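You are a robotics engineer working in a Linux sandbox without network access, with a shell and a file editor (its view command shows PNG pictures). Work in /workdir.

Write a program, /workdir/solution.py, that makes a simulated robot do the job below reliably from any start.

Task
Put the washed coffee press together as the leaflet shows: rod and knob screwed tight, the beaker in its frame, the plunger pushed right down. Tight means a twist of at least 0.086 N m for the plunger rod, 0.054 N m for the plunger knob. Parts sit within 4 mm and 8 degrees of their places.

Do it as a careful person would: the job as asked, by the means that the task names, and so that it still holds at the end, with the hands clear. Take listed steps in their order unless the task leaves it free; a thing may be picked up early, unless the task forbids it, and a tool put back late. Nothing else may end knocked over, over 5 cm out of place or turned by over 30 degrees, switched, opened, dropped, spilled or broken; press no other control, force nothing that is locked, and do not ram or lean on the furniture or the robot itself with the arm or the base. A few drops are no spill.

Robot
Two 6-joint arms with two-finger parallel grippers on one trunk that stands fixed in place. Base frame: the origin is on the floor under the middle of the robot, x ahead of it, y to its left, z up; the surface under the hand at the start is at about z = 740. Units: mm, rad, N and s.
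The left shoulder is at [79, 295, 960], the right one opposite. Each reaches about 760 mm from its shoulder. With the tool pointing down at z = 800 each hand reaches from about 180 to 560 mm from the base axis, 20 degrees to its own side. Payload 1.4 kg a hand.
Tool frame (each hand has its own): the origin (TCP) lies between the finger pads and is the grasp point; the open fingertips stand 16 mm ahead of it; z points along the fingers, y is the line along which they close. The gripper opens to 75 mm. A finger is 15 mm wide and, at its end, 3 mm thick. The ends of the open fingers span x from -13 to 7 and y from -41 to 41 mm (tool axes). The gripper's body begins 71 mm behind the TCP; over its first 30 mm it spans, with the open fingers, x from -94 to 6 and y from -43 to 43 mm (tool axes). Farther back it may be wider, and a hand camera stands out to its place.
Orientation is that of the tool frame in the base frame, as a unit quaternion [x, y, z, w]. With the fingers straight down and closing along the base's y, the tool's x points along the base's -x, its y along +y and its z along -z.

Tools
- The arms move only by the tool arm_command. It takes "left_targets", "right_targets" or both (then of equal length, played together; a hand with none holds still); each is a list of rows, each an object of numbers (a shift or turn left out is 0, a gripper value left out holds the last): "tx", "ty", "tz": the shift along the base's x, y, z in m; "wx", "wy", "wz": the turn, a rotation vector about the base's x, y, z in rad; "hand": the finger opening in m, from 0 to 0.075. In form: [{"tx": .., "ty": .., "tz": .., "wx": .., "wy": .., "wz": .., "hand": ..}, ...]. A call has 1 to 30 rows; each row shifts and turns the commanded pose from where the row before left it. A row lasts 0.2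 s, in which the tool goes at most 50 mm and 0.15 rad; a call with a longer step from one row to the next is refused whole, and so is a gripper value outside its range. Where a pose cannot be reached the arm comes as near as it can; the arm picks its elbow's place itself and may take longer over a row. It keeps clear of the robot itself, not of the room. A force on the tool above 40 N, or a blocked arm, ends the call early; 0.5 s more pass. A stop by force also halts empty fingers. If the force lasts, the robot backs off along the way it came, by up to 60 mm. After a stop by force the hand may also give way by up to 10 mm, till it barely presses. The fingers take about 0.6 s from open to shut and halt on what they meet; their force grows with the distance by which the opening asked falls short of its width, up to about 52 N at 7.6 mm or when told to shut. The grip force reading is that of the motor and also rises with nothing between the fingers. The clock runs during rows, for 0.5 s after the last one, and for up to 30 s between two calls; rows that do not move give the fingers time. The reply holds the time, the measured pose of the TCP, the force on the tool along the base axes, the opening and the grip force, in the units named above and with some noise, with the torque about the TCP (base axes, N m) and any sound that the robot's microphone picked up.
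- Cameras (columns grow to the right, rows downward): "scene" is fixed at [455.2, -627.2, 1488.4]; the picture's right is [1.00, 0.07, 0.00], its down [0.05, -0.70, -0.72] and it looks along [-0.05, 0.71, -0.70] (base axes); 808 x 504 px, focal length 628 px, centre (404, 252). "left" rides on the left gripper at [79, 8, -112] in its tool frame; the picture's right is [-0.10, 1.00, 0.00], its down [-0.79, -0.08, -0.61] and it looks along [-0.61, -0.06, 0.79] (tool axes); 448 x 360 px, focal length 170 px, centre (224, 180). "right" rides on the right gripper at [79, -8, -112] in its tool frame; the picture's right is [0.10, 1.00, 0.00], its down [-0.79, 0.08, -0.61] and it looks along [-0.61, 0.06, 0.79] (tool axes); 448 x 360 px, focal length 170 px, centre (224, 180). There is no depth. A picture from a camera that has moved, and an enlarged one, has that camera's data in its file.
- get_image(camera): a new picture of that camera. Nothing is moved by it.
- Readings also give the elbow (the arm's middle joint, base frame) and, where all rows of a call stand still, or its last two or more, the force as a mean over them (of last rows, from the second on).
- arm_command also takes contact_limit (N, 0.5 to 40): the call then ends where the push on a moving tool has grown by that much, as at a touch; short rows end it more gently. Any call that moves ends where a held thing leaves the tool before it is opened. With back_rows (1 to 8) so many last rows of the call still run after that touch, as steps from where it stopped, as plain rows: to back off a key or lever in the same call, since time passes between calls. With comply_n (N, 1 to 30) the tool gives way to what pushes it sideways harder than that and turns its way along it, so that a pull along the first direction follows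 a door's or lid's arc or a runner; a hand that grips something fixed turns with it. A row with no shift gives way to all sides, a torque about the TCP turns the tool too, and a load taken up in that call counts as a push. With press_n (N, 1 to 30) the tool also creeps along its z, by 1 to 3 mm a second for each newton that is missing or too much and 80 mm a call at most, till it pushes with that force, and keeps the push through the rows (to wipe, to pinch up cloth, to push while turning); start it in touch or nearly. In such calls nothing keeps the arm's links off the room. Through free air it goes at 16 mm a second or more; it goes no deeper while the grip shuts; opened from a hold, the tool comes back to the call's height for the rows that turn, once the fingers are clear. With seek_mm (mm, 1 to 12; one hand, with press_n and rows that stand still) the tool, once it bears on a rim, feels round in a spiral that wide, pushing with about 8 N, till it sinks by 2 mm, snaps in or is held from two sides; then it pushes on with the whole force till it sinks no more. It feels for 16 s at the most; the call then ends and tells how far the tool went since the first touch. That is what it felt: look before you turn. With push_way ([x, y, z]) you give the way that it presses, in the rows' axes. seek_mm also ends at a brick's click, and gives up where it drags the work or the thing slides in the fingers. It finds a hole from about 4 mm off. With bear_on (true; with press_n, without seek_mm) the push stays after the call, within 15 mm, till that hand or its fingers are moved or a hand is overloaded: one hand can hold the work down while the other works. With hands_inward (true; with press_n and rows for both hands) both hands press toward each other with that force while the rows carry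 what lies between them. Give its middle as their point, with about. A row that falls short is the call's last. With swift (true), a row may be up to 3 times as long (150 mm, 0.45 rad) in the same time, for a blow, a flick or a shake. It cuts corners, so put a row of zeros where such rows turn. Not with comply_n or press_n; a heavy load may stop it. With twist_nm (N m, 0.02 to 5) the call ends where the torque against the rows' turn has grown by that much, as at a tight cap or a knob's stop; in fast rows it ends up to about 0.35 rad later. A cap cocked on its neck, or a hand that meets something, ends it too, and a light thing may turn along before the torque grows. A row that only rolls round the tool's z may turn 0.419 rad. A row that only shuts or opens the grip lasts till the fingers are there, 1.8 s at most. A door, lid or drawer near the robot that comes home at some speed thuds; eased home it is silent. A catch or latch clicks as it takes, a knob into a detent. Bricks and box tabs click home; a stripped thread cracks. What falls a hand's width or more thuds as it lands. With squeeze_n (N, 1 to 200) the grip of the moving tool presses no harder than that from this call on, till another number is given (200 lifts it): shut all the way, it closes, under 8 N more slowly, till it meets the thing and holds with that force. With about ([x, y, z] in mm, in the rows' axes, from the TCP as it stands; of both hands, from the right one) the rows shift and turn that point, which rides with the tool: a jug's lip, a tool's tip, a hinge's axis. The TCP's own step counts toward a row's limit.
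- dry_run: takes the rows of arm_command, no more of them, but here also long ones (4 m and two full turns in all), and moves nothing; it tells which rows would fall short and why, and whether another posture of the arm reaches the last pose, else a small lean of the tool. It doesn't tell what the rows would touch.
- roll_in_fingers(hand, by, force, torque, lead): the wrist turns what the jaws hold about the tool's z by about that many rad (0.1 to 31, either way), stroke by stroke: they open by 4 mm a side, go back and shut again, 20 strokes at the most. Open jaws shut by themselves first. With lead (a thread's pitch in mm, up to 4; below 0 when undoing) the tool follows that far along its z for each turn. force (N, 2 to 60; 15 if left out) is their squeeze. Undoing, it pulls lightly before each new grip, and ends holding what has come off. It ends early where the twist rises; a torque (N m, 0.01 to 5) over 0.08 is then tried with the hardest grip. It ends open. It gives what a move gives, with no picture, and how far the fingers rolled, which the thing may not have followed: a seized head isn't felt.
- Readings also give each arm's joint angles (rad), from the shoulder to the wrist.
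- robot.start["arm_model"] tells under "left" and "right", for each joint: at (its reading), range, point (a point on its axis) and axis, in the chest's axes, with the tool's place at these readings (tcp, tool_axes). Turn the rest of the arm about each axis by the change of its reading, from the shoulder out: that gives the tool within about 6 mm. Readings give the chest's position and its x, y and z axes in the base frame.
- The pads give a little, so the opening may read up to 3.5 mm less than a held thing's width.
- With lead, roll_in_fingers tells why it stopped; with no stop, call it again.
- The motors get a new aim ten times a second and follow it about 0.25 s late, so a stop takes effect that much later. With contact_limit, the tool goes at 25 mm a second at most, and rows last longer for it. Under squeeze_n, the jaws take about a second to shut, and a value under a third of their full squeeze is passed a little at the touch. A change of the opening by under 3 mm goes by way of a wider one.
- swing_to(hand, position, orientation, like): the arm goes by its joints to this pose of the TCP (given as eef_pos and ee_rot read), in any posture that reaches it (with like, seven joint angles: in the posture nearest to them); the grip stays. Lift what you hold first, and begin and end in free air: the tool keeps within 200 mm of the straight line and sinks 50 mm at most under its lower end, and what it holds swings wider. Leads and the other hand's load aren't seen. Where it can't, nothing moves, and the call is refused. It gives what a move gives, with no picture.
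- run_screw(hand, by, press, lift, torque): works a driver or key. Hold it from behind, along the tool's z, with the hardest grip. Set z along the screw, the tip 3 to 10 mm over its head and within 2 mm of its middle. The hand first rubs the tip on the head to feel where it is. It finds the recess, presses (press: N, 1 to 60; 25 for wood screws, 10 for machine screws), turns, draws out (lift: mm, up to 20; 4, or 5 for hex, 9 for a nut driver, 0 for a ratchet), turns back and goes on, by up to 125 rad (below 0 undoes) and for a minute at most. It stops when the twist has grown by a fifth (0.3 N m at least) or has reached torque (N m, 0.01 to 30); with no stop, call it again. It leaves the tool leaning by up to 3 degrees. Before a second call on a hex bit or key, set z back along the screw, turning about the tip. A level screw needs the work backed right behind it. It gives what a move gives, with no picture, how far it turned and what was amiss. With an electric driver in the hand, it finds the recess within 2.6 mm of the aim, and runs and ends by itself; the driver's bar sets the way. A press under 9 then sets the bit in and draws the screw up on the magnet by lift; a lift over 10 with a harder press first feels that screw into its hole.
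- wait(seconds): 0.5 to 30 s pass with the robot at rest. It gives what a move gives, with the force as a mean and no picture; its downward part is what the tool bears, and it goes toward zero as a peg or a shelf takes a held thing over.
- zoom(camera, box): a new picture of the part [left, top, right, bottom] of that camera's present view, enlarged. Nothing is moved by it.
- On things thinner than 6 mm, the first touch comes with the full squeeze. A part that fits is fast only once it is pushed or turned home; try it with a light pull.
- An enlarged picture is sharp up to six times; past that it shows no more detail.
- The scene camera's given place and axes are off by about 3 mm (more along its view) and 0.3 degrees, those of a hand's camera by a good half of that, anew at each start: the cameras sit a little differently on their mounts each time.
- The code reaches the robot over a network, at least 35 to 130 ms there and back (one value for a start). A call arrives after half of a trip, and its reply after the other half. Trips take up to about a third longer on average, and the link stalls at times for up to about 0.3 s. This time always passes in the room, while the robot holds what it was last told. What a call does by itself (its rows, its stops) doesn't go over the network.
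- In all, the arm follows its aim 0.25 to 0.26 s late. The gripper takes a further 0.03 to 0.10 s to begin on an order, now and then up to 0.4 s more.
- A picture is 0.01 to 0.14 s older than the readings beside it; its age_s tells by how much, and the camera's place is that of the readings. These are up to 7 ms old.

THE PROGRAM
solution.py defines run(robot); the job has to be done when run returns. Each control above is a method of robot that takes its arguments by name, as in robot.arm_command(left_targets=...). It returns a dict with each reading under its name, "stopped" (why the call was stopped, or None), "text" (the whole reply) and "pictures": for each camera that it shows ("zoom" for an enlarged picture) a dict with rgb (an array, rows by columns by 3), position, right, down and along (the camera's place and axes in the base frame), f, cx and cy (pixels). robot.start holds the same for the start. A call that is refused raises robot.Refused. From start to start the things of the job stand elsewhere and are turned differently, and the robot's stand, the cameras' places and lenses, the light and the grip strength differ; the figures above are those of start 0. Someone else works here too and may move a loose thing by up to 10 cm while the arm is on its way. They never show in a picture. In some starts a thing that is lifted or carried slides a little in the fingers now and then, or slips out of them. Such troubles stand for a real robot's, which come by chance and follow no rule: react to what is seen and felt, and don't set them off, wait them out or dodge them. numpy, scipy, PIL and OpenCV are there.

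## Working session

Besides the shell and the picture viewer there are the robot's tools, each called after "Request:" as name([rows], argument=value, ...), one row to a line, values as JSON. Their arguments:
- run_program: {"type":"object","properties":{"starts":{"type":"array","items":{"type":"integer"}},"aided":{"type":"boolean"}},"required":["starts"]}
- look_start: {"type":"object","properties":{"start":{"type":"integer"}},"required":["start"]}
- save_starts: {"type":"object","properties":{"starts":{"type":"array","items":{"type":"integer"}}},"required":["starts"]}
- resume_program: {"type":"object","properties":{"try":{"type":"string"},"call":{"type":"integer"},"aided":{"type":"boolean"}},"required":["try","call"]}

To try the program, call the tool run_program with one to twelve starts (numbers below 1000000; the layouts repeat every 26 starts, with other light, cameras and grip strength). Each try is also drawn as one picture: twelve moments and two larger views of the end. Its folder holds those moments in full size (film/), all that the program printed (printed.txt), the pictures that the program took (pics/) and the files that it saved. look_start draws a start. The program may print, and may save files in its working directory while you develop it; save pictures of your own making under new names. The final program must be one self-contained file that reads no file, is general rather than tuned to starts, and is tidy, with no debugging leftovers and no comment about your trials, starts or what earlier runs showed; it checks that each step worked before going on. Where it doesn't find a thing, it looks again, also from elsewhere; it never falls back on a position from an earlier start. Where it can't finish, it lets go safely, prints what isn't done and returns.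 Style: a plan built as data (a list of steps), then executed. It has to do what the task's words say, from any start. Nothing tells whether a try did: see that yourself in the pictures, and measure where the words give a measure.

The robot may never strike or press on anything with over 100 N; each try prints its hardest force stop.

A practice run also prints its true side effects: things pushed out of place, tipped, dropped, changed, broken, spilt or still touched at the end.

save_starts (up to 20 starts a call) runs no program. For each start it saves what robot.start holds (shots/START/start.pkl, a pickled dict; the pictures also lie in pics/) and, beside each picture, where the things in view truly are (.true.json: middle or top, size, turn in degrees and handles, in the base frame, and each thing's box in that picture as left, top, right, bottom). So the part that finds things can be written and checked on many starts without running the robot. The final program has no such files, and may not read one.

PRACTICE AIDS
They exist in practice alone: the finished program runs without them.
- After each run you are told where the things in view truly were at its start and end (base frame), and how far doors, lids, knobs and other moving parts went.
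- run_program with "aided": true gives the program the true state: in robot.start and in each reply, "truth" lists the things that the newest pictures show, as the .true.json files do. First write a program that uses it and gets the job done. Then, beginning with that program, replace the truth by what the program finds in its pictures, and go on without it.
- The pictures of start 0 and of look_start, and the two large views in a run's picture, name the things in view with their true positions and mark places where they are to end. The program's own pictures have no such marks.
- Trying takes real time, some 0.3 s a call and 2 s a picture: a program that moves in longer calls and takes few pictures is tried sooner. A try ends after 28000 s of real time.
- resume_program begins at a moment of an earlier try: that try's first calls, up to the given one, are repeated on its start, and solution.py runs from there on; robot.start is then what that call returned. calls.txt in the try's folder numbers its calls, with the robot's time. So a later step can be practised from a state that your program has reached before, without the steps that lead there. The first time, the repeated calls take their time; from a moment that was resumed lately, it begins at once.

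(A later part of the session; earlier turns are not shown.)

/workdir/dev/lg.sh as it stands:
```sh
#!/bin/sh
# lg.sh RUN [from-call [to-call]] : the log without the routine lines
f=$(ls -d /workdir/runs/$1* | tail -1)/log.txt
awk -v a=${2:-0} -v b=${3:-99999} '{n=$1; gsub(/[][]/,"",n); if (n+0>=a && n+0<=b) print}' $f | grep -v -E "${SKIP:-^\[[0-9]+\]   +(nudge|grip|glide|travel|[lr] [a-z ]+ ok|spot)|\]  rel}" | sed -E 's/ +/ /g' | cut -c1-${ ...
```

```bash
cd /workdir; SKIP='spot|[lr] (frame|beaker) (ok|NO)' dev/lg.sh 044_start141 530 618 | cut -c1-120 | head -70;  SKIP='nudge|spot' dev/lg.sh 044_start142 566 612 | cut -c1-130; grep -E 'spot . \[.+\]' runs/044_start136/log.txt | tail -3
```

```text
[530] l plunge ok q0.36 n250 s3.1 sd1.6 [-1. -0.7 2.9]
[531] r plunge ok q0.44 n188 s1.8 sd0.2 [0.5 0.5 0.1]
[531] rel [ 5.1 -5.3 38. ] lean [0.1 2.7]
[532] glide r miss [-1.3 1.4 -0.3 0.3 0.1 0.1]
[533] l plunge ok q0.34 n252 s3.1 sd1.1 [ 0.4 -1.4 1.6]
[534] r plunge ok q0.46 n189 s1.3 sd0.2 [0.1 0.1 0. ]
[534] rel [ 3.4 -2.8 11.3] lean [0.3 0.2]
[535] nudge [ 0. 1.8 -10.9] [-0.3 -0.2 -1. 0.1 -8.9 -0. ]
[536] nudge [ 0. 2.1 -2.2] [-2.2 -0.1 0.7 -0.3 -1.9 -0. ]
[537] nudge [ 0. 1.9 -3.5] [-1.3 0. -8.2 6.7 -1.2 0.1]
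[538] nudge [ 0. 0.7 -4.1] [-0.2 -0.1 -0.1 0. -6.9 -0. ]
[539] nudge [0. 0.7 2.7] [ 1.8 0.5 -1.4 2.4 5.1 -0. ]
[540] l plunge ok q0.34 n254 s2.1 sd1.1 [-0.1 -0.4 0.6]
[541] r plunge ok q0.46 n189 s1.3 sd0.2 [0.1 0.1 0. ]
[541] rel [ 2.4 1.4 13.8] lean [-0.4 0. ]
[542] nudge [-0. -0.2 3. ] [ 0.2 -0.2 -0.3 -0.2 2.9 0. ]
[543] l plunge ok q0.34 n252 s2.1 sd0.6 [-0.4 -0.2 0. ]
[544] r plunge ok q0.46 n189 s1.1 sd0.2 [0. 0. 0.]
[544] rel [ 2.7 0.6 14.1] lean [-0.2 -0. ]
[544] aligned 14.1
[545] descend 25.1
[546] l plunge ok q0.36 n285 s2.8 sd2.7 [-0.2 -0.6 0.9]
[547] r plunge ok q0.44 n218 s0.6 sd0.9 [ 0. -0. -0.1]
[547] rel [-0. -0.3 -3.5] lean [ 0.4 -2.4]
[548] descend 6.0
[549] l plunge ok q0.38 n286 s2.4 sd2.7 [-0.4 -0.2 0.1]
[550] r plunge ok q0.44 n218 s1.0 sd0.8 [ 0.1 -0. -0.2]
[550] rel [ 0. -0.6 -3.4] lean [ 0.8 -2.7]
[551] wiggle
[552] l plunge ok q0.37 n215 s1.7 sd2.8 [-0.1 -0.6 0.6]
[553] r plunge ok q0.49 n225 s1.6 sd0.9 [ 0.2 0.1 -0.1]
[553] rel [ -7.2 0.9 -15.4] lean [ 1. -3.6]
[553] inserted
[554] slid to 0.8 11.6
[556] grip r 44.6 -> 45.0
[557] glide r miss [-2.9 0.1 2.5 0. -0. -0. ]
[558] l plunge ok q0.46 n105 s1.4 sd2.1 [-0. 0.2 -1.2]
[559] r plunge ok q0.61 n90 s3.0 sd0.9 [ 0.2 -0.2 -0.8]
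[559] level plunger True 1.0 [ 493.7 -224.6]
[559] STEP 10 stand the beaker in its frame t 1068.2 05:55:28
[559] grasp beaker left tilt 1.18 [-50.4 62.1 73.8 -23.5 -0. -0. ]
[562] travel l [ 453.3 -175.8 817.5] miss [-5.5 -5.7 1.8 0. -0.2 -0.3]
[563] grip l 75.0 -> 75.0
[565] glide l miss [-4.1 -3.4 -0.6 0.4 0.1 -0.1]
[567] glide l miss [-3.7 -2.6 -2.4 0.8 0. -0.2]
[568] glide l miss [-5.4 -2.6 -1.7 0.4 -0. -0.2]
[569] glide l miss [-4. -2.2 -1.7 0.3 -0. -0. ]
[570] nudge [ 0.1 7.6 27. ] [ 3.4 1.1 -1.2 5.4 17.9 0. ]
[571] nudge [ 0. 1.9 22.9] [ 0.8 0.8 -0.7 2.6 6.8 0. ]
[572] nudge [-0. -1.5 19.1] [ 1. -1. 0.7 0.3 17.2 -0.1]
[573] nudge [-0. -0.6 5.7] [0.2 0. 0. 0. 4. 0. ]
[574] grip l 0 -> 65.5
[575] glide l miss [ 2.4 -4.4 13. -1.5 -1.3 -0.1]
[577] travel l [540.5 -63.9 960.2] miss [ 1.3 -5.7 11. -1.2 -1.6 -0.1]
[580] travel r [ 464.7 -149.5 962.8] miss [-1.3 2. 2.5 0.5 -0.3 0.2]
[584] rel [-1.1 3.6 59.2] lean [-0.3 -2.6]
[585] glide l miss [-2.4 -4.4 0.4 -0.5 -0.3 -0.1]
[587] rel [4. 4.8 8.6] lean [-0.5 -0.1]
[588] glide l miss [-2.9 -4.5 1.6 -0.2 -0.3 -0.1]
[590] rel [4.2 3.6 7.4] lean [-0.3 -0.3]
[591] glide l miss [-3.1 -4.7 1.4 -0.3 -0.2 -0.1]
[593] rel [4.5 3.8 7.5] lean [-0.3 -0.2]
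[594] glide l miss [-3.2 -4.7 1.3 -0.3 -0.2 -0.2]
[596] rel [4.6 4. 7.6] lean [-0.3 -0.2]
[597] glide l miss [-3.1 -4.8 1.4 -0.3 -0.2 -0.3]
[599] rel [4.9 4.3 7.7] lean [-0.3 -0.2]
[600] glide l miss [-3.1 -5. 0.9 -0.3 -0.1 -0.2]
[602] rel [4.6 4.2 7.9] lean [-0.4 -0.1]
[603] glide l miss [-3.2 -5.1 0.8 -0.3 -0.2 -0.1]
[605] rel [4.7 4.2 8.1] lean [-0.3 -0.2]
[566] r beaker NO - sd1.6 
[566] r plunge ok q0.52 n140 s1.0 sd0.9 [ 0.1 -0. -0. ]
[566] rel [ 1. 0.3 -1.3] lean [ 0.2 -0.8]
[567] descend 6.0
[568] l beaker ok q0.62 n113 s1.6 sd2.0 [ 0. 0.2 -0. ]
[568] l plunge ok q0.33 n295 s1.9 sd2.8 [-0.9 0.6 0.3]
[569] r beaker NO - sd1.4 
[569] r plunge ok q0.52 n140 s1.0 sd0.8 [ 0.1 -0.1 0. ]
[569] rel [ 0.9 0.6 -1.9] lean [ 0.1 -1.1]
[570] wiggle
[571] l beaker NO q0.28 n80 s-1.0 sd2.0 
[571] l plunge ok q0.35 n220 s1.5 sd2.8 [-1. -0.1 0.1]
[572] r beaker NO - sd2.4 
[572] r plunge ok q0.55 n138 s1.5 sd0.8 [ 0.2 -0. 0.1]
[572] rel [ -9.9 -5.8 -18.2] lean [ 1.2 -3.5]
[572] inserted
[573] slid to -0.3 8.6
[575] grip r 44.6 -> 44.4
[576] glide r miss [ 0.4 0.6 2.7 0.1 -0.2 0. ]
[577] l beaker NO q0.25 n204 s-1.0 sd3.3 
[577] l plunge NO q0.29 n110 s-1.0 sd3.5 
[578] r beaker NO q0.13 n156 s-1.0 sd3.6 
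[578] r plunge NO q0.49 n113 s8.1 sd3.7 
[578] level plunger False 3.0 [597.7 -88.8]
[581] travel l [535.3 -53.5 954.3] miss [ 1.5 0.8 6. -0.2 -0.4 0.6]
[582] l beaker NO q0.24 n199 s-1.0 sd4.4 
[582] l plunge NO q0.18 n106 s-1.0 sd4.5 
[582] level plunger False 3.0 [597.7 -88.8]
[585] travel r [552.3 -98.3 967.3] miss [-1.6 1.1 3.2 0.1 -0.2 0. ]
[586] r beaker NO q0.21 n231 s-1.0 sd4.7 
[586] r plunge NO q0.50 n113 s6.5 sd4.8 
[586] level plunger False 3.0 [597.7 -88.8]
[586] TROUBLE the plunger is not seen to be down on the beaker ['_run_module_as_main', '_run_code', '<module>', 'sink_plunger', 'c
[586] RECOVER
[588] grip l 75.0 -> 75.1
[590] grip r 62.4 -> 62.6
[593] travel l [ 310. 140. 1010.] miss [-0.3 0.1 0.9 0.1 0.2 -0. ]
[594] l frame ok q0.49 n127 s0.7 sd2.2 [-0. 0.1 -0. ]
[594] l beaker NO q0.21 n42 s-1.0 sd4.5 
[595] l frame ok q0.58 n228 s0.4 sd0.6 [ 0. 0. -0.]
[595] l beaker NO - sd4.5 
[598] travel r [ 310. -140. 1010.] miss [-1.2 0.9 0.5 -0. 0.3 0.3]
[599] r frame NO - sd2.7 
[599] r beaker ok q0.57 n122 s1.6 sd4.9 [-4.8 1.5 -0. ]
[600] r frame ok q0.61 n110 s0.9 sd2.2 [ 0. -0. 0.]
[600] r beaker ok q0.48 n92 s1.2 sd0.8 [ 0. -0. -0.]
[603] travel l [ 340. 200. 1010.] miss [-0.8 -1.2 1.7 -0.1 -0.4 -0.1]
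[604] l frame ok q0.68 n227 s0.9 sd2.4 [-0.1 0. -0. ]
[604] l beaker NO q0.17 n373 s-1.0 sd1.7 
[605] l frame ok q0.75 n152 s0.6 sd0.2 [-0. 0. 0.]
[605] l beaker NO - sd0.4 
[605] grasp plunger right tilt 0.55 [22. 44.6 62. 41.8 -0. 0. ]
[608] travel r [565.7 -95.7 962.7] miss [-0.7 -1.7 -2. -0.4 0.2 0. ]
[609] grip r 52 -> 51.9
[610] r plunge ok q0.64 n91 s1.1 sd2.9 [ 0.5 -0.4 -1.8]
[611] glide r miss [ 0.4 0.3 3.1 0.2 -0.2 -0.2]
[612] r plunge ok q0.57 n98 s1.0 sd1.9 [ 0.2 -0.2 -0.5]
[24]    spot l [('rod', 513, 73, 2.0)]
[497]    spot r [('frame', 475, -107, 1.0), ('beaker', 455, -266, 1.0)]
[498]    spot r [('frame', 475, -107, 2.0)]
```

```bash
cd /workdir; wc -l src/*.py; cat src/a_geometry.py src/b_shapes.py
```

```text
  140 src/a_geometry.py
   92 src/b_shapes.py
  206 src/c_vision.py
  148 src/d_belief.py
  268 src/e_arm.py
  205 src/f_scene.py
  220 src/g_plan.py
  593 src/h_job.py
   35 src/z_run.py
 1907 total
"""Puts a coffee press together with two soft arms, guided by their hand cameras.

PLAN, at the end of the file, lists the steps. The parts are found by laying their known outlines on the edges in the
pictures. Every sighting feeds one filter, which holds the poses of the parts and the errors of the arms' readings.
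While one hand sets a part on another, the other hand's camera watches from the side. Each step checks its result by
sight or by twist; after a mishap the hands draw back, the table is searched again, and the step is taken up anew.

Lengths are in mm, angles in rad, forces in N, twists in N m; poses are 4 x 4 matrices in the base frame.
"""
from collections import namedtuple
from contextlib import suppress
from dataclasses import dataclass
from itertools import islice, product

import cv2
import numpy as np
from numpy.linalg import inv, norm
from scipy.spatial.transform import Rotation

TABLE = 740.0
X, Y, Z = np.eye(3)


class Trouble(Exception):
    """A step did not work out."""


# ---------------------------------------------------------------- geometry

def turn(vector):
    return cv2.Rodrigues(np.asarray(vector, float))[0]


def rotvec(matrix):
    return Rotation.from_matrix(matrix).as_rotvec()


def frame(position, rotation=np.eye(3)):
    pose = np.eye(4)
    pose[:3, :3], pose[:3, 3] = rotation, position
    return pose


def apply(pose, points):
    return np.asarray(points, float) @ pose[:3, :3].T + pose[:3, 3]


def unit(vector):
    return vector / np.maximum(norm(vector, axis=-1, keepdims=True), 1e-12)


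def difference(a, b):
    """Shift and turn that take pose b to pose a."""
    return np.r_[a[:3, 3] - b[:3, 3], rotvec(a[:3, :3] @ b[:3, :3].T)]


def moved(pose, step):
    return frame(pose[:3, 3] + step[:3], turn(step[3:]) @ pose[:3, :3])


def spun(pose, centre, vector):
    """The pose turned by a rotation vector about a point."""
    return frame(centre, turn(vector)) @ frame(-centre) @ pose


def lean_between(a, b):
    """The rotation vector that takes direction a to direction b."""
    axis = np.cross(a, b)
    return unit(axis) * np.arctan2(norm(axis), a @ b)


def pointing(position, yaw, tilt):
    """Tool pose with the fingers leaning by tilt from straight down, towards the heading yaw."""
    return frame(position, turn(Z * yaw) @ turn(Y * (np.pi - tilt)))


def heading(tool):
    return np.arctan2(-tool[0, 1], tool[1, 1])


def camera_pose(picture):
    axes = np.array([picture["right"], picture["down"], picture["along"]]).T
    return frame(picture["position"], Rotation.from_matrix(axes).as_matrix())


# ---------------------------------------------------------------- arm kinematics

# From the shoulder out: each joint's axis, the link behind it, its range, and the moving masses in kg.
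AXES = np.array([Z, Y, Y, Y, X, Z])
LINKS = np.array([[20, 0, 0], [0, 0, 264], [-60, 0, 245], [0, 0, 73.5], [0, 0, 0], [44, 0, 166.6]])
LOWEST = np.array([-2.2, -1.2, 0.5, -1.45, -1.3, -1.95])
HIGHEST = np.array([2.2, 1.9, 2.9, 1.45, 1.3, 1.95])
MASSES = np.array([1.4, 1.0, 0.45, 0.4, 0.7])


class Posture:
    """An arm's links at given joint angles."""

    def __init__(self, base, angles):
        self.frames = []
        rotation, point = np.eye(3), base
        for axis, link, angle in zip(AXES, LINKS, angles):
            rotation = rotation @ turn(axis * angle)
            self.frames.append(frame(point, rotation))
            point = point + rotation @ link
        self.frames = np.array(self.frames)
        self.tool = frame(point, rotation)
        self.points = self.frames[:, :3, 3]
        self.axes = np.einsum("nij,nj->ni", self.frames[:, :3, :3], AXES)

    def jacobian(self, point):
        return np.vstack([np.cross(self.axes, point - self.points).T, self.axes.T])

    def weight(self):
        """The torque of the arm's own weight about each joint, in N m."""
        centres = np.vstack([(self.points[1:5] + self.points[2:]) / 2, apply(self.tool, [-38, 0, -100])])
        levers = centres[None] - self.points[:, None]
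        torques = np.einsum("jmk,jk->jm", np.cross(levers, -Z), self.axes) * MASSES * 0.00981
        return np.triu(torques, -1).sum(1)


def solve(base, tool):
    """The joint angles that give a tool pose, or None out of reach."""
    wrist = apply(tool, -LINKS[5]) - base
    swing = np.arctan2(wrist[1], wrist[0])
    axes = turn(-Z * swing) @ tool[:3, :3]
    pitch = np.arctan2(axes[0, 2], axes[2, 2]) % (2 * np.pi)
    out = np.hypot(*wrist[:2]) - LINKS[0, 0] - LINKS[3, 2] * np.sin(pitch)
    up = wrist[2] - LINKS[3, 2] * np.cos(pitch)
    upper, fore = norm(LINKS[1:3], axis=1)
    cosine = (out ** 2 + up ** 2 - upper ** 2 - fore ** 2) / (2 * upper * fore)
    if abs(cosine) > 1:
        return None
    bend = np.arccos(cosine)
    shoulder = np.arctan2(out, up) - np.arctan2(fore * np.sin(bend), upper + fore * cosine)
    elbow = bend - np.arctan2(LINKS[2, 0], LINKS[2, 2])
    return np.array([swing, shoulder, elbow, pitch - shoulder - elbow,
                     -np.arcsin(axes[1, 2]), np.arctan2(axes[1, 0], axes[1, 1])])


# ---------------------------------------------------------------- the parts

@dataclass
class Shape:
    """A round part, with heights from its foot.

    rings (radius, height) and walls (radius, from, to) are its visible edges; solids (inner radius,
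    outer radius, from, to) hide what lies behind them; marks (height, inner radius, outer radius,
    look, poor share, good share) tell it from other things; rest is its foot's height over the table,
    quality the share of its edges that a picture usually shows.
    """
    radius: float
    height: float
    rest: float = 0.0
    mass: float = 0.02
    quality: float = 0.65
    rings: tuple = ()
    walls: tuple = ()
    solids: tuple = ()
    ball: tuple = ()
    holes: tuple = ()
    marks: tuple = ()


SHAPES = {
    "cross plate": Shape(
        29, 18, rings=((29, 1.8), (29, 0), (24.9, 1.8), (24.9, 0), (9.1, 1.8), (3, 18)), walls=((4, 4, 16.5),),
        solids=((24.9, 29, 0, 1.8), (0, 4, 0, 17)),
        marks=((2, 25.5, 28.3, "grey", .25, .75), (2, 34, 40, "wood", .5, .95), (2, 13, 20, "wood", .25, .6),
               (4, 0, 6, "grey", .3, .8))),
    "mesh disc": Shape(
        30, 1, rest=18, mass=0.01, quality=0.8, rings=((30.1, 0.8), (4.25, 0.8)), solids=((4.25, 30, -2.4, 0.8),),
        marks=((1, 14, 22, "grey", .75, .95), (1, 22, 27, "grey", .6, .95), (1, 35, 41, "wood", .5, .95),
               (1, 6, 20, "lit", .55, .85), (1, 0, 2.5, "wood", -.3, .3))),
    "spring plate": Shape(
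        29.5, 4, rest=18, quality=0.6, rings=((9, 3.8), (4.25, 3.8), (28.8, 2.5)), holes=(8, 18, 4.3, 2.3),
        solids=((4.25, 28, 0, 2.3), (4.25, 9, 0, 3.8)),
        marks=((3, 7, 11, "grey", .5, .9), (3, 24, 27, "grey", .4, .8), (3, 16, 20, "wood", .05, .25),
               (3, 35, 41, "wood", .5, .95))),
    "rod": Shape(
        8, 148, rest=8, mass=0.04, quality=0.48, rings=((8, 0), (8, 16), (3, 139), (2, 148)),
        walls=((8, 1, 15), (3, 26, 137), (2.5, 140, 147)),
        solids=((0, 8, 0, 16), (0, 3, 16, 139), (0, 2.5, 139, 147.5)),
        marks=((17, 0, 6, "grey", .2, .8), (8, 12, 17, "wood", .5, .9), (16, 8, 8, "rim", .1, .6),
               (145, 0, 2, "grey", .1, .7))),
    "lid": Shape(
        35.5, 38, mass=0.04, quality=0.6, rings=((35.5, 13), (29.5, 0.3), (9.2, 36.6)), walls=((9.2, 26, 36),),
        solids=((3.4, 9.2, 20, 36.6), (28, 29.5, 0.3, 13), (3.4, 35.5, 12.5, 13), (3.4, 33.6, 11.8, 13.6),
                (3.4, 28, 13, 18), (3.4, 18, 18, 23)),
        marks=((17, 15, 30, "grey", .45, .8), (13, 41, 47, "wood", .45, .9), (33, 0, 7, "dark", .4, .85),
               (17, 18, 30, "lit", .5, .9))),
    "knob": Shape(
        13.3, 25, mass=0.01, quality=0.73, ball=(13.2, 12), solids=((0, 11, 5, 19), (0, 7, 1, 23)),
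        marks=((12, 0, 10, "dark", .5, .9), (12, 0, 10, "grey", .3, .7), (12, 20, 27, "wood", .6, .95),
               (12, 20, 27, "lit", .6, .95))),
    "frame": Shape(
        37, 73, quality=0.68, rings=((36.8, 73), (34.2, 55.5), (36.8, 5.5)), solids=((34.2, 35, 55.5, 72),),
        marks=((6, 0, 30, "grey", .2, .6), (73, 36.8, 36.8, "rim", .1, .6), (5.5, 36.8, 36.8, "rim", .05, .5))),
    "beaker": Shape(
        33, 118.5, mass=0.1, quality=0.62, rings=((33.1, 118.4), (31.7, 118.6), (32.6, 1)), walls=((33, 5, 112),),
        solids=((31.6, 32.3, 0, 117.5),), marks=((118.5, 32.3, 32.3, "rim", .1, .7),)),
}


def hidden_by_solids(solids, points, eye, margin):
    """Which points have one of the solids, grown by margin, between them and the eye."""
    if not len(solids):
        return np.zeros(len(points), bool)
    inner, outer, low, high = np.array(solids, float).T[:, :, None]
    ray = eye - points
    rise = np.where(abs(ray[:, 2]) < 1e-6, 1e-6, ray[:, 2])
    ends = np.array([(low - margin - points[:, 2]) / rise, (high + margin - points[:, 2]) / rise])
    first, last = np.clip(ends.min(0), 0, 1), np.clip(ends.max(0), 0, 1)
    nearest = np.clip(-(points * ray)[:, :2].sum(1) / np.maximum((ray[:, :2] ** 2).sum(1), 1e-9), first, last)
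    radii = norm(points[:, :2] + np.array([first, last, nearest])[..., None] * ray[:, :2], axis=-1)
    return ((last > first) & (radii[2] < outer + margin) & (radii[:2].max(0) > inner - margin)).any(0)


def hidden_by_hand(opening, points, eye):
    """Which points, in the tool's frame, lie behind the fingers or the gripper's body."""
    half = opening / 2
    blocks = [[(0, 0, 1, 18), (0, 0, -1, 70), (1, 0, 0, 8), (-1, 0, 1.1, 25), (0, -side, 0, 1 - half),
               (0, side, .36, half + 10.5)] for side in (1, -1)]
    blocks.append([(0, 0, 1, -56), (0, 0, -1, 200), (1, 0, 0, 6), (-1, 0, 0, 96), (0, 1, 0, 48), (0, -1, 0, 48)])
    blocks = np.array(blocks)
    room = blocks[..., 3:] - blocks[..., :3] @ points.T
    rate = blocks[..., :3] @ (eye - points).T
    limit = room / np.where(abs(rate) < 1e-9, 1e-9, rate)
    first, last = np.where(rate < 0, limit, 0).max(1), np.where(rate >= 0, limit, 1).min(1)
    return (np.minimum(last, 1) > np.maximum(first, 0)).any(0)
```

```bash
cd /workdir; cat src/d_belief.py src/e_arm.py
```

```text
# ---------------------------------------------------------------- what the robot believes

class Belief:
    """One Kalman filter over the errors of both arms and the poses of all things."""

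    def __init__(self):
        self.mean, self.covariance = np.zeros(0), np.zeros((0, 0))

    def add(self, deviation, mean=0.0):
        index = slice(len(self.mean), len(self.mean) + len(deviation))
        self.mean = np.pad(self.mean, (0, len(deviation)))
        self.covariance = np.pad(self.covariance, (0, len(deviation)))
        self.reset(index, mean, deviation)
        return index

    def reset(self, index, mean, deviation, like=None):
        """Sets a block anew; like is the Jacobian of what it is derived from."""
        rows = np.zeros_like(self.covariance[index]) if like is None else like @ self.covariance
        self.mean[index], self.covariance[index], self.covariance[:, index] = mean, rows, rows.T
        self.covariance[index, index] = 0 if like is None else rows @ like.T
        self.loosen(index, deviation)

    def loosen(self, index, deviation):
        self.covariance[index, index] += np.diag(np.square(deviation))

    def fade(self, index, keep, deviation):
        self.mean[index] *= keep
        self.covariance[index] *= keep
        self.covariance[:, index] *= keep
        self.loosen(index, np.sqrt(1 - keep ** 2) * np.asarray(deviation))

    def surprise(self, model, noise):
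        """How many deviations a measurement lies from what is expected."""
        residual, jacobian = model()
        return np.sqrt(residual @ np.linalg.solve(jacobian @ self.covariance @ jacobian.T + noise, residual))

    def update(self, model, noise):
        """Takes in a measurement; model gives its residual and Jacobian at the present mean."""
        prior = self.mean
        for _ in range(3):
            residual, jacobian = model()
            gain = np.linalg.solve(jacobian @ self.covariance @ jacobian.T + noise, jacobian @ self.covariance).T
            self.mean = prior + gain @ (residual + jacobian @ (self.mean - prior))
        rest = np.eye(len(prior)) - gain @ jacobian
        self.covariance = rest @ self.covariance @ rest.T + gain @ noise @ gain.T


def spread(across, up, lean):
    """Deviations of a pose."""
    return np.array([across, across, up, lean, lean, lean])


class Thing:
    """A part, or a stack of parts on one axis, that stands in the room or rides in a hand."""

    def __init__(self, belief, name):
        self.belief, self.name, self.shape = belief, name, SHAPES[name]
        self.parts = {name: 0.0}
        self.index, self.axes = belief.add(np.ones(6)), np.eye(3)
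        self.holder, self.known, self.merit = None, False, 0.0
        self.rest, self.fallen, self.handle = self.shape.rest, False, None
        self.base, self.level, self.origin = None, 0.0, None

    @property
    def stack(self):
        return [(SHAPES[name], foot) for name, foot in self.parts.items()]

    @property
    def face(self):
        """The widest shape, by which the thing is recognised, and the height of its foot."""
        return max(self.stack, key=lambda entry: entry[0].radius)

    @property
    def local(self):
        """The pose in the frame of the hand that holds it, else in the room."""
        state = self.belief.mean[self.index]
        return frame(state[:3], turn(state[3:]) @ self.axes)

    @property
    def pose(self):
        return self.holder.tool @ self.local if self.holder else self.local

    @property
    def foot(self):
        return self.pose[:3, 3]

    @property
    def axis(self):
        return self.pose[:3, 2]

    @property
    def height(self):
        return max(foot + shape.height for shape, foot in self.stack)

    def point(self, height):
        return self.foot + self.axis * height

    def put(self, local, deviation, holder=None, like=None):
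        self.axes, self.holder, self.known = local[:3, :3], holder, True
        self.belief.reset(self.index, np.r_[local[:3, 3], 0, 0, 0], deviation, like)

    def stand(self, place, deviation, guide=None):
        """Takes it to stand upright on its support, about at a place that is known from the thing guide."""
        like = guide and guide.jacobian() * spread(1, 0, 0)[:, None]
        up, lean = (3 + self.rest, 0.04) if self.fallen else (0.2, 0.003)
        self.put(frame([*place[:2], TABLE + self.rest]), spread(deviation, up, lean), like=like)

    def mount(self, base, level, doubt):
        """Takes it to sit on the axis of a standing thing, about at a level, and to be measured on its own."""
        base.parts = {name: foot for name, foot in base.parts.items() if name not in self.parts}
        self.put(base.pose @ frame(Z * level), spread(0.25, doubt, 0.01), like=base.jacobian())
        self.base, self.level = base, level

    def merge(self, level):
        """Makes it a part of the thing that it sits on."""
        self.base.parts.update({name: level + foot for name, foot in self.parts.items()})
        self.known, self.level = False, level

    def jacobian(self):
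        result = self.holder.jacobian(self.foot) if self.holder else np.zeros((6, len(self.belief.mean)))
        result[:, self.index] = np.kron(np.eye(2), self.holder.tool[:3, :3] if self.holder else np.eye(3))
        return result

    def columns(self):
        """Upright cylinders (x, y, radius, top) that enclose it."""
        return [(*self.foot[:2], shape.radius, self.foot[2] + foot + shape.height) for shape, foot in self.stack]

    def handle_columns(self):
        """Upright cylinders that enclose the frame's handle, or every place where it may be."""
        if self.name != "frame":
            return []
        if self.handle is None:
            return [(*self.foot[:2], 84, self.foot[2] + 107)]
        return [(*(self.foot + self.handle * out)[:2], 8, self.foot[2] + top)
                for out, top in ((48, 99), (60, 107), (73, 101))]

    def balls(self, pose=np.eye(4)):
        """Balls (x, y, z, radius) that roughly cover it in a pose."""
        result = []
        for shape, foot in self.stack:
            rim = [] if shape.radius < 15 else 0.85 * shape.radius * np.exp(1j * np.arange(8) * np.pi / 4)
            for height in np.linspace(0, shape.height, int(1.5 + shape.height / 25)):
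                result.append((0, 0, foot + height, min(shape.radius, 8)))
                result += [(point.real, point.imag, foot + height, 6) for point in rim]
        result = np.array(result)
        return np.c_[apply(pose, result[:, :3]), result[:, 3]]


# ---------------------------------------------------------------- moving an arm

OPEN = 75.0
# For each joint: N m a rad of lead, rad of friction a N m of load, and the deviation of its play.
STIFFNESS = np.array([80, 80, 80, 10, 10, 10])
GEAR_FRICTION = np.array([0, 1.9, 1.9, 0, 0, 0]) / 1000
PLAY = np.array([2.5, 2, 2, 2.5, 2.5, 4]) / 1000
# Balls that cover an arm: (link, x, y, z, radius) in a link's frame, (x, y, z, radius) in the tool's.
LINK_BALLS = ((1, 0, 0, 100, 45), (1, 0, 0, 180, 45), (1, 0, 0, 264, 55), (2, -60, 0, 60, 45), (2, -60, 0, 130, 36),
              (2, -60, 0, 190, 36), (2, -60, 0, 245, 38), (3, -65, 0, 73, 44), (4, 0, 0, 0, 38))
HAND_BALLS = ((-44, 0, -125, 35), (-15, 24, -86, 27), (-15, -24, -86, 27), (-72, 24, -86, 27), (-72, -24, -86, 27),
              (30, 0, -135, 14), (58, 0, -132, 14), (84, 0, -124, 25))
FINGER_BALLS = ((0, 2, 11, 6), (-4, 4, 0, 10), (-10, 7, -17, 15), (-13, 11, -38, 18), (-38, 11, -36, 18),
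                (-14, 13, -56, 18), (-45, 13, -56, 18), (-74, 13, -56, 18))


class Arm:
    """One arm: where its tool truly is, and how to move it in spite of soft, sticking joints."""

    def __init__(self, robot, side, belief):
        self.robot, self.side, self.belief = robot, side, belief
        self.outward = 1 if side == "left" else -1
        self.base = np.array(robot.start["chest position"]) + [60, 300 * self.outward, 0.2]
        self.offset = belief.add(np.full(6, 0.03))
        self.gain = belief.add(np.full(6, 0.015))
        self.sag = belief.add([1e-5, 0.002, 0.002, 0.008, 0.008, 1e-5], [0, 0.001, 0.001, 0.008, 0.008, 0])
        self.play = belief.add(PLAY)
        self.mount = belief.add(spread(1.8, 1.8, 0.003))
        # How far an aim must lead each joint, forth and back, to keep it moving and to break it loose.
        self.drag = np.array([[8, 7.5, 4.5, 17, 19, 16], [-7, -11.5, -11.5, -20, -18, -16]]) / 1000
        self.kick = np.array([[14, 27, 22, 21, 20, 20], [14, 32, 28, 21, 20, 20]]) / 1000
        self.held, self.angles = None, None
        self.take(robot.start)
        self.aim = self.angles
        picture = robot.start["pictures"][side]
        self.lens = inv(Posture(self.base, self.angles).tool) @ camera_pose(picture)
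        self.focal, self.size = picture["f"], np.array(picture["rgb"].shape[1::-1])
        self.tone = wood_tone(picture["rgb"])

    def take(self, reply):
        """Takes the readings of a reply; the tool's position refines the rounded joint angles."""
        angles = np.delete(reply[self.side + "_joint angles"], 2) - [0, 0, 0, 0, np.pi / 2, 0]
        angles = angles * np.where([1, 0, 0, 0, 1, 1], -self.outward, 1)
        posture = Posture(self.base, angles)
        jacobian = posture.jacobian(posture.tool[:3, 3])[:3]
        miss = reply[self.side + "_eef_pos"] - posture.tool[:3, 3]
        self.note(angles + np.linalg.solve(jacobian.T @ jacobian + 300 ** 2 * np.eye(6), jacobian.T @ miss))
        self.opening, self.twist = reply[self.side + "_opening"], reply[self.side + "_moment"][2]
        self.support = reply[self.side + "_wrist_force"][2]

    def note(self, angles):
        if self.angles is not None:
            travel = abs(angles - self.angles).max()
            self.belief.fade(self.play, np.exp(-travel / 0.1 - 0.05 * min(1, travel / 0.005)), PLAY)
        self.angles, self.torque = angles, Posture(self.base, angles).weight()

    # ---- the true pose

    def terms(self, angles, torque):
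        """The errors of the joint readings: each is a block of the belief times a factor."""
        return (self.offset, 1), (self.play, 1), (self.gain, angles - [0, .4, 1.6, .8, 0, 0]), (self.sag, torque)

    def error(self, angles, torque):
        return sum(self.belief.mean[index] * factor for index, factor in self.terms(angles, torque))

    @property
    def true_angles(self):
        return self.angles + self.error(self.angles, self.torque)

    @property
    def posture(self):
        return Posture(self.base, self.true_angles)

    @property
    def tool(self):
        return self.posture.tool

    @property
    def eye(self):
        return self.tool @ moved(self.lens, self.belief.mean[self.mount])

    @property
    def home(self):
        """True joint angles at which the arm is out of the way, and holds its load upright."""
        tilt = np.clip(np.arccos(-self.held.local[2, 2]) if self.held else 0, 0.35, 1.3)
        return solve(self.base, pointing([230 + 175 * np.sin(tilt), 300 * self.outward, 1030], 0, tilt))

    def jacobian(self, point, of_camera=False):
        """How a point on the hand, or one fixed to its camera, moves with the belief."""
        result, posture = np.zeros((6, len(self.belief.mean))), self.posture
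        for index, factor in self.terms(self.angles, self.torque):
            result[:, index] = posture.jacobian(point) * factor
        if of_camera:
            axes = posture.tool[:3, :3]
            result[:, self.mount] = np.block([[axes, np.cross(axes.T, point - self.eye[:3, 3]).T], [0 * axes, axes]])
        return result

    def reading_for(self, true_angles):
        angles = true_angles - self.error(self.angles, self.torque)
        for _ in range(2):
            angles = true_angles - self.error(angles, Posture(self.base, angles).weight())
        return angles

    def solve(self, tool, margin=0.0):
        """True joint angles for a tool pose, or None where the joints cannot give it."""
        angles = solve(self.base, tool)
        if angles is None:
            return None
        reading = angles - self.belief.mean[self.offset]
        return angles if np.all((reading > LOWEST + margin) & (reading < HIGHEST - margin)) else None

    def balls(self, true_angles, opening):
        """Balls (x, y, z, radius) that cover the links and the hand, and others that cover the fingers."""
        posture = Posture(self.base, true_angles)
        links = [(*apply(posture.frames[link], centre), radius) for link, *centre, radius in LINK_BALLS]
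        hand, fingers = np.array(HAND_BALLS, float), np.array(FINGER_BALLS) + [0, opening / 2, 0, 0]
        fingers = np.vstack([fingers, fingers * [1, -1, 1, 1]])
        for balls in (hand, fingers):
            balls[:, :3] = apply(posture.tool, balls[:, :3])
        return np.vstack([links, hand]), fingers, posture.tool

    # ---- commands

    def command(self, rows, **options):
        reply = self.robot.arm_command(**{self.side + "_targets": rows}, **options)
        self.take(reply)
        if reply["stopped"]:
            self.aim = self.angles
            raise Trouble(f"the {self.side} arm {reply['stopped']}")
        if "out of reach" in reply["text"]:
            self.anchor()
            raise Trouble(f"the {self.side} arm fell short")

    def send(self, aims, swift=False):
        """Leads the motors through joint aims, a row or more for each."""
        rows, last = [], Posture(self.base, self.aim).tool
        for aim in aims:
            whole = difference(Posture(self.base, aim).tool, last)
            count = int(max(norm(whole[:3]) / 45, norm(whole[3:]) / 0.14) / (3 if swift else 1)) + 1
            for between in np.linspace(self.aim, aim, count + 1)[1:]:
                pose = Posture(self.base, between).tool
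                step = difference(pose, last) / [1000, 1000, 1000, 1, 1, 1]
                rows.append(dict(zip(("tx", "ty", "tz", "wx", "wy", "wz"), step.tolist())))
                last = pose
            self.aim = aim
        for first in range(0, len(rows), 30):
            self.command(rows[first:first + 30], swift=swift)

    def grip(self, opening, force=200):
        """Sets the fingers and waits for them."""
        self.command([{"hand": opening / 1000}] + [{"tx": 0.0}] * (0 if opening else 2), squeeze_n=force)

    def bearing(self, angles, push=0.0):
        """How far the aims must lie from the joints to bear the load and to push down with a force."""
        posture = Posture(self.base, angles)
        weight = 9.81 * sum(shape.mass for shape, _ in self.held.stack) if self.held else 0
        return posture.jacobian(posture.tool[:3, 3])[2] * (weight - push) / 1000 / STIFFNESS

    def rest(self, push=0.0):
        """Aims that leave the joints where they are."""
        return self.angles + self.drag.mean(0) + self.bearing(self.angles, push)

    def leads(self, path, push=0.0):
        """Aims for a path of true joint angles; each leads its joint by its friction, which grows with its load."""
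        aims, last, lead = [], self.angles, self.drag.mean(0)
        for angles, force in zip(map(self.reading_for, path), np.broadcast_to(push, len(path))):
            step, last = angles - last, angles
            forth, back = self.drag + np.outer([1, -1], GEAR_FRICTION * abs(Posture(self.base, angles).weight()))
            lead = np.where(step > 2e-4, forth, np.where(step < -2e-4, back, lead))
            aims.append(angles + lead + self.bearing(angles, force))
        return aims

    def follow(self, path, push=0.0, touch=False, swift=False):
        """Goes through true joint angles and comes to rest at the last.

        Unless it is meant to touch, it learns from what it fell short, or finds that something is in the way.
        """
        aims, end, run = self.leads(path, push), self.reading_for(path[-1]), np.zeros(6)
        for step in np.diff([self.true_angles, *path], axis=0):
            run = np.where(run * step < 0, 0, run) + step
        self.send(aims + [aims[-1]] * 2 + [end + self.drag.mean(0) + self.bearing(end, np.max(push))], swift)
        if touch:
            return
        if norm(difference(Posture(self.base, path[-1]).tool, self.tool)[:3]) > 18:
            self.anchor()
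            raise Trouble(f"something is in the way of the {self.side} arm")
        miss = np.clip(end - self.angles, -0.02, 0.02) * (abs(run) > 0.015)
        self.drag += miss * (0.15 + 0.3 * np.array([run > 0, run < 0]))

    def line(self, start, goal, pace=12.0):
        """True joint angles along the straight line between two tool poses, or None out of reach."""
        step = difference(goal, start)
        count = int(max(norm(step[:3]) / pace, norm(step[3:]) / 0.1)) + 2
        path = [self.solve(moved(start, step * share), -0.06) for share in np.linspace(0, 1, count + 1)[1:]]
        return None if any(angles is None for angles in path) else path

    def swing(self, tool, centre):
        """How far to the left of the way from the shoulder to centre a tool pose heads."""
        return (heading(tool) - np.arctan2(*(centre - self.base)[1::-1]) + np.pi) % (2 * np.pi) - np.pi

    def swung(self, tool, centre, swing):
        """A tool pose turned to a swing, about the upright through centre."""
        return spun(tool, centre, Z * (swing - self.swing(tool, centre)))

    def arc(self, tool, centre, *swings, pace=0.22):
        """True joint angles that take a tool pose from the present swing through others, as far as they reach."""
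        ends = [self.swing(self.tool, centre), *swings]
        path = [self.solve(self.swung(tool, centre, swing), -0.06) for first, last in zip(ends, ends[1:])
                for swing in np.linspace(first, last, int(abs(last - first) / pace) + 3)[1:]]
        return [angles for angles in path if angles is not None] or [self.true_angles]

    def glide(self, goal, pace=12.0, **options):
        path = self.line(self.tool, goal, pace)
        if path is None:
            raise Trouble(f"the {self.side} arm cannot reach its goal")
        self.follow(path, **options)

    def anchor(self):
        """Gives the aims anew as a pose, since rows only ever shift them."""
        self.aim = self.rest()
        pose = Posture(self.base, self.aim).tool
        with suppress(self.robot.Refused):
            self.take(self.robot.swing_to(hand=self.side, position=pose[:3, 3].tolist(),
                                          orientation=Rotation.from_matrix(pose[:3, :3]).as_quat().tolist()))

    def nudge(self, step):
        """Turns joints by a few mrad with one short pulse, and learns how hard they stick."""
        before, way = self.angles, np.sign(step) * (abs(step) > 3e-4)
        index = (way < 0).astype(int), np.arange(6)
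        size = np.minimum(abs(step), 0.012)
        self.send([self.rest() + way * (self.kick[index] + size / 0.35), self.rest()])
        short = size - (self.angles - before) * way
        self.kick[index] += abs(way) * np.clip(1.5 * short, -0.005, 0.004)

    def trim(self, point, goal, free, tolerance):
        """Brings a point of the hand onto the line through goal along free, chiefly with the wrist."""
        local, across = apply(inv(self.tool), point), np.eye(3) - np.outer(free, free) / (free @ free)
        for _ in range(6):
            point = apply(self.tool, local)
            miss = across @ (goal - point)
            if norm(miss) < tolerance:
                return
            ease = np.array([0, 0, .08, 1, 1, 0])
            jacobian = across @ self.posture.jacobian(point)[:3] * ease
            self.nudge(ease * np.linalg.solve(jacobian.T @ jacobian + np.eye(6), jacobian.T @ miss))

    def reach(self, goal, tolerance=1.5):
        """Glides to a tool pose and works off what the joints fell short."""
        for again in range(4):
            self.glide(goal)
            miss = goal[:3, 3] - self.tool[:3, 3]
            if abs(miss @ goal[:3, 2]) < tolerance and norm(miss) < 5:
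                break
            if again and norm(miss) > 9:
                raise Trouble(f"the {self.side} arm falls short of its goal")
        self.trim(self.tool[:3, 3], goal[:3, 3], goal[:3, 2], tolerance / 2)

    def descend(self, point, depth):
        """Takes a point of the hand down by the shoulder alone; the other joints stick, which keeps the way true."""
        shoulder = np.eye(6)[1] / -self.posture.jacobian(point)[2, 1]
        self.follow([self.true_angles + shoulder * down for down in np.linspace(0, depth, 9)[1:]], touch=True)

    def wiggle(self, centre, push):
        """Twists the tool to and fro about the upright through centre while it pushes down."""
        now = self.swing(self.tool, centre)
        self.follow(self.arc(self.tool, centre, now + 0.3, now - 0.3, now, pace=0.11), push, touch=True)
```

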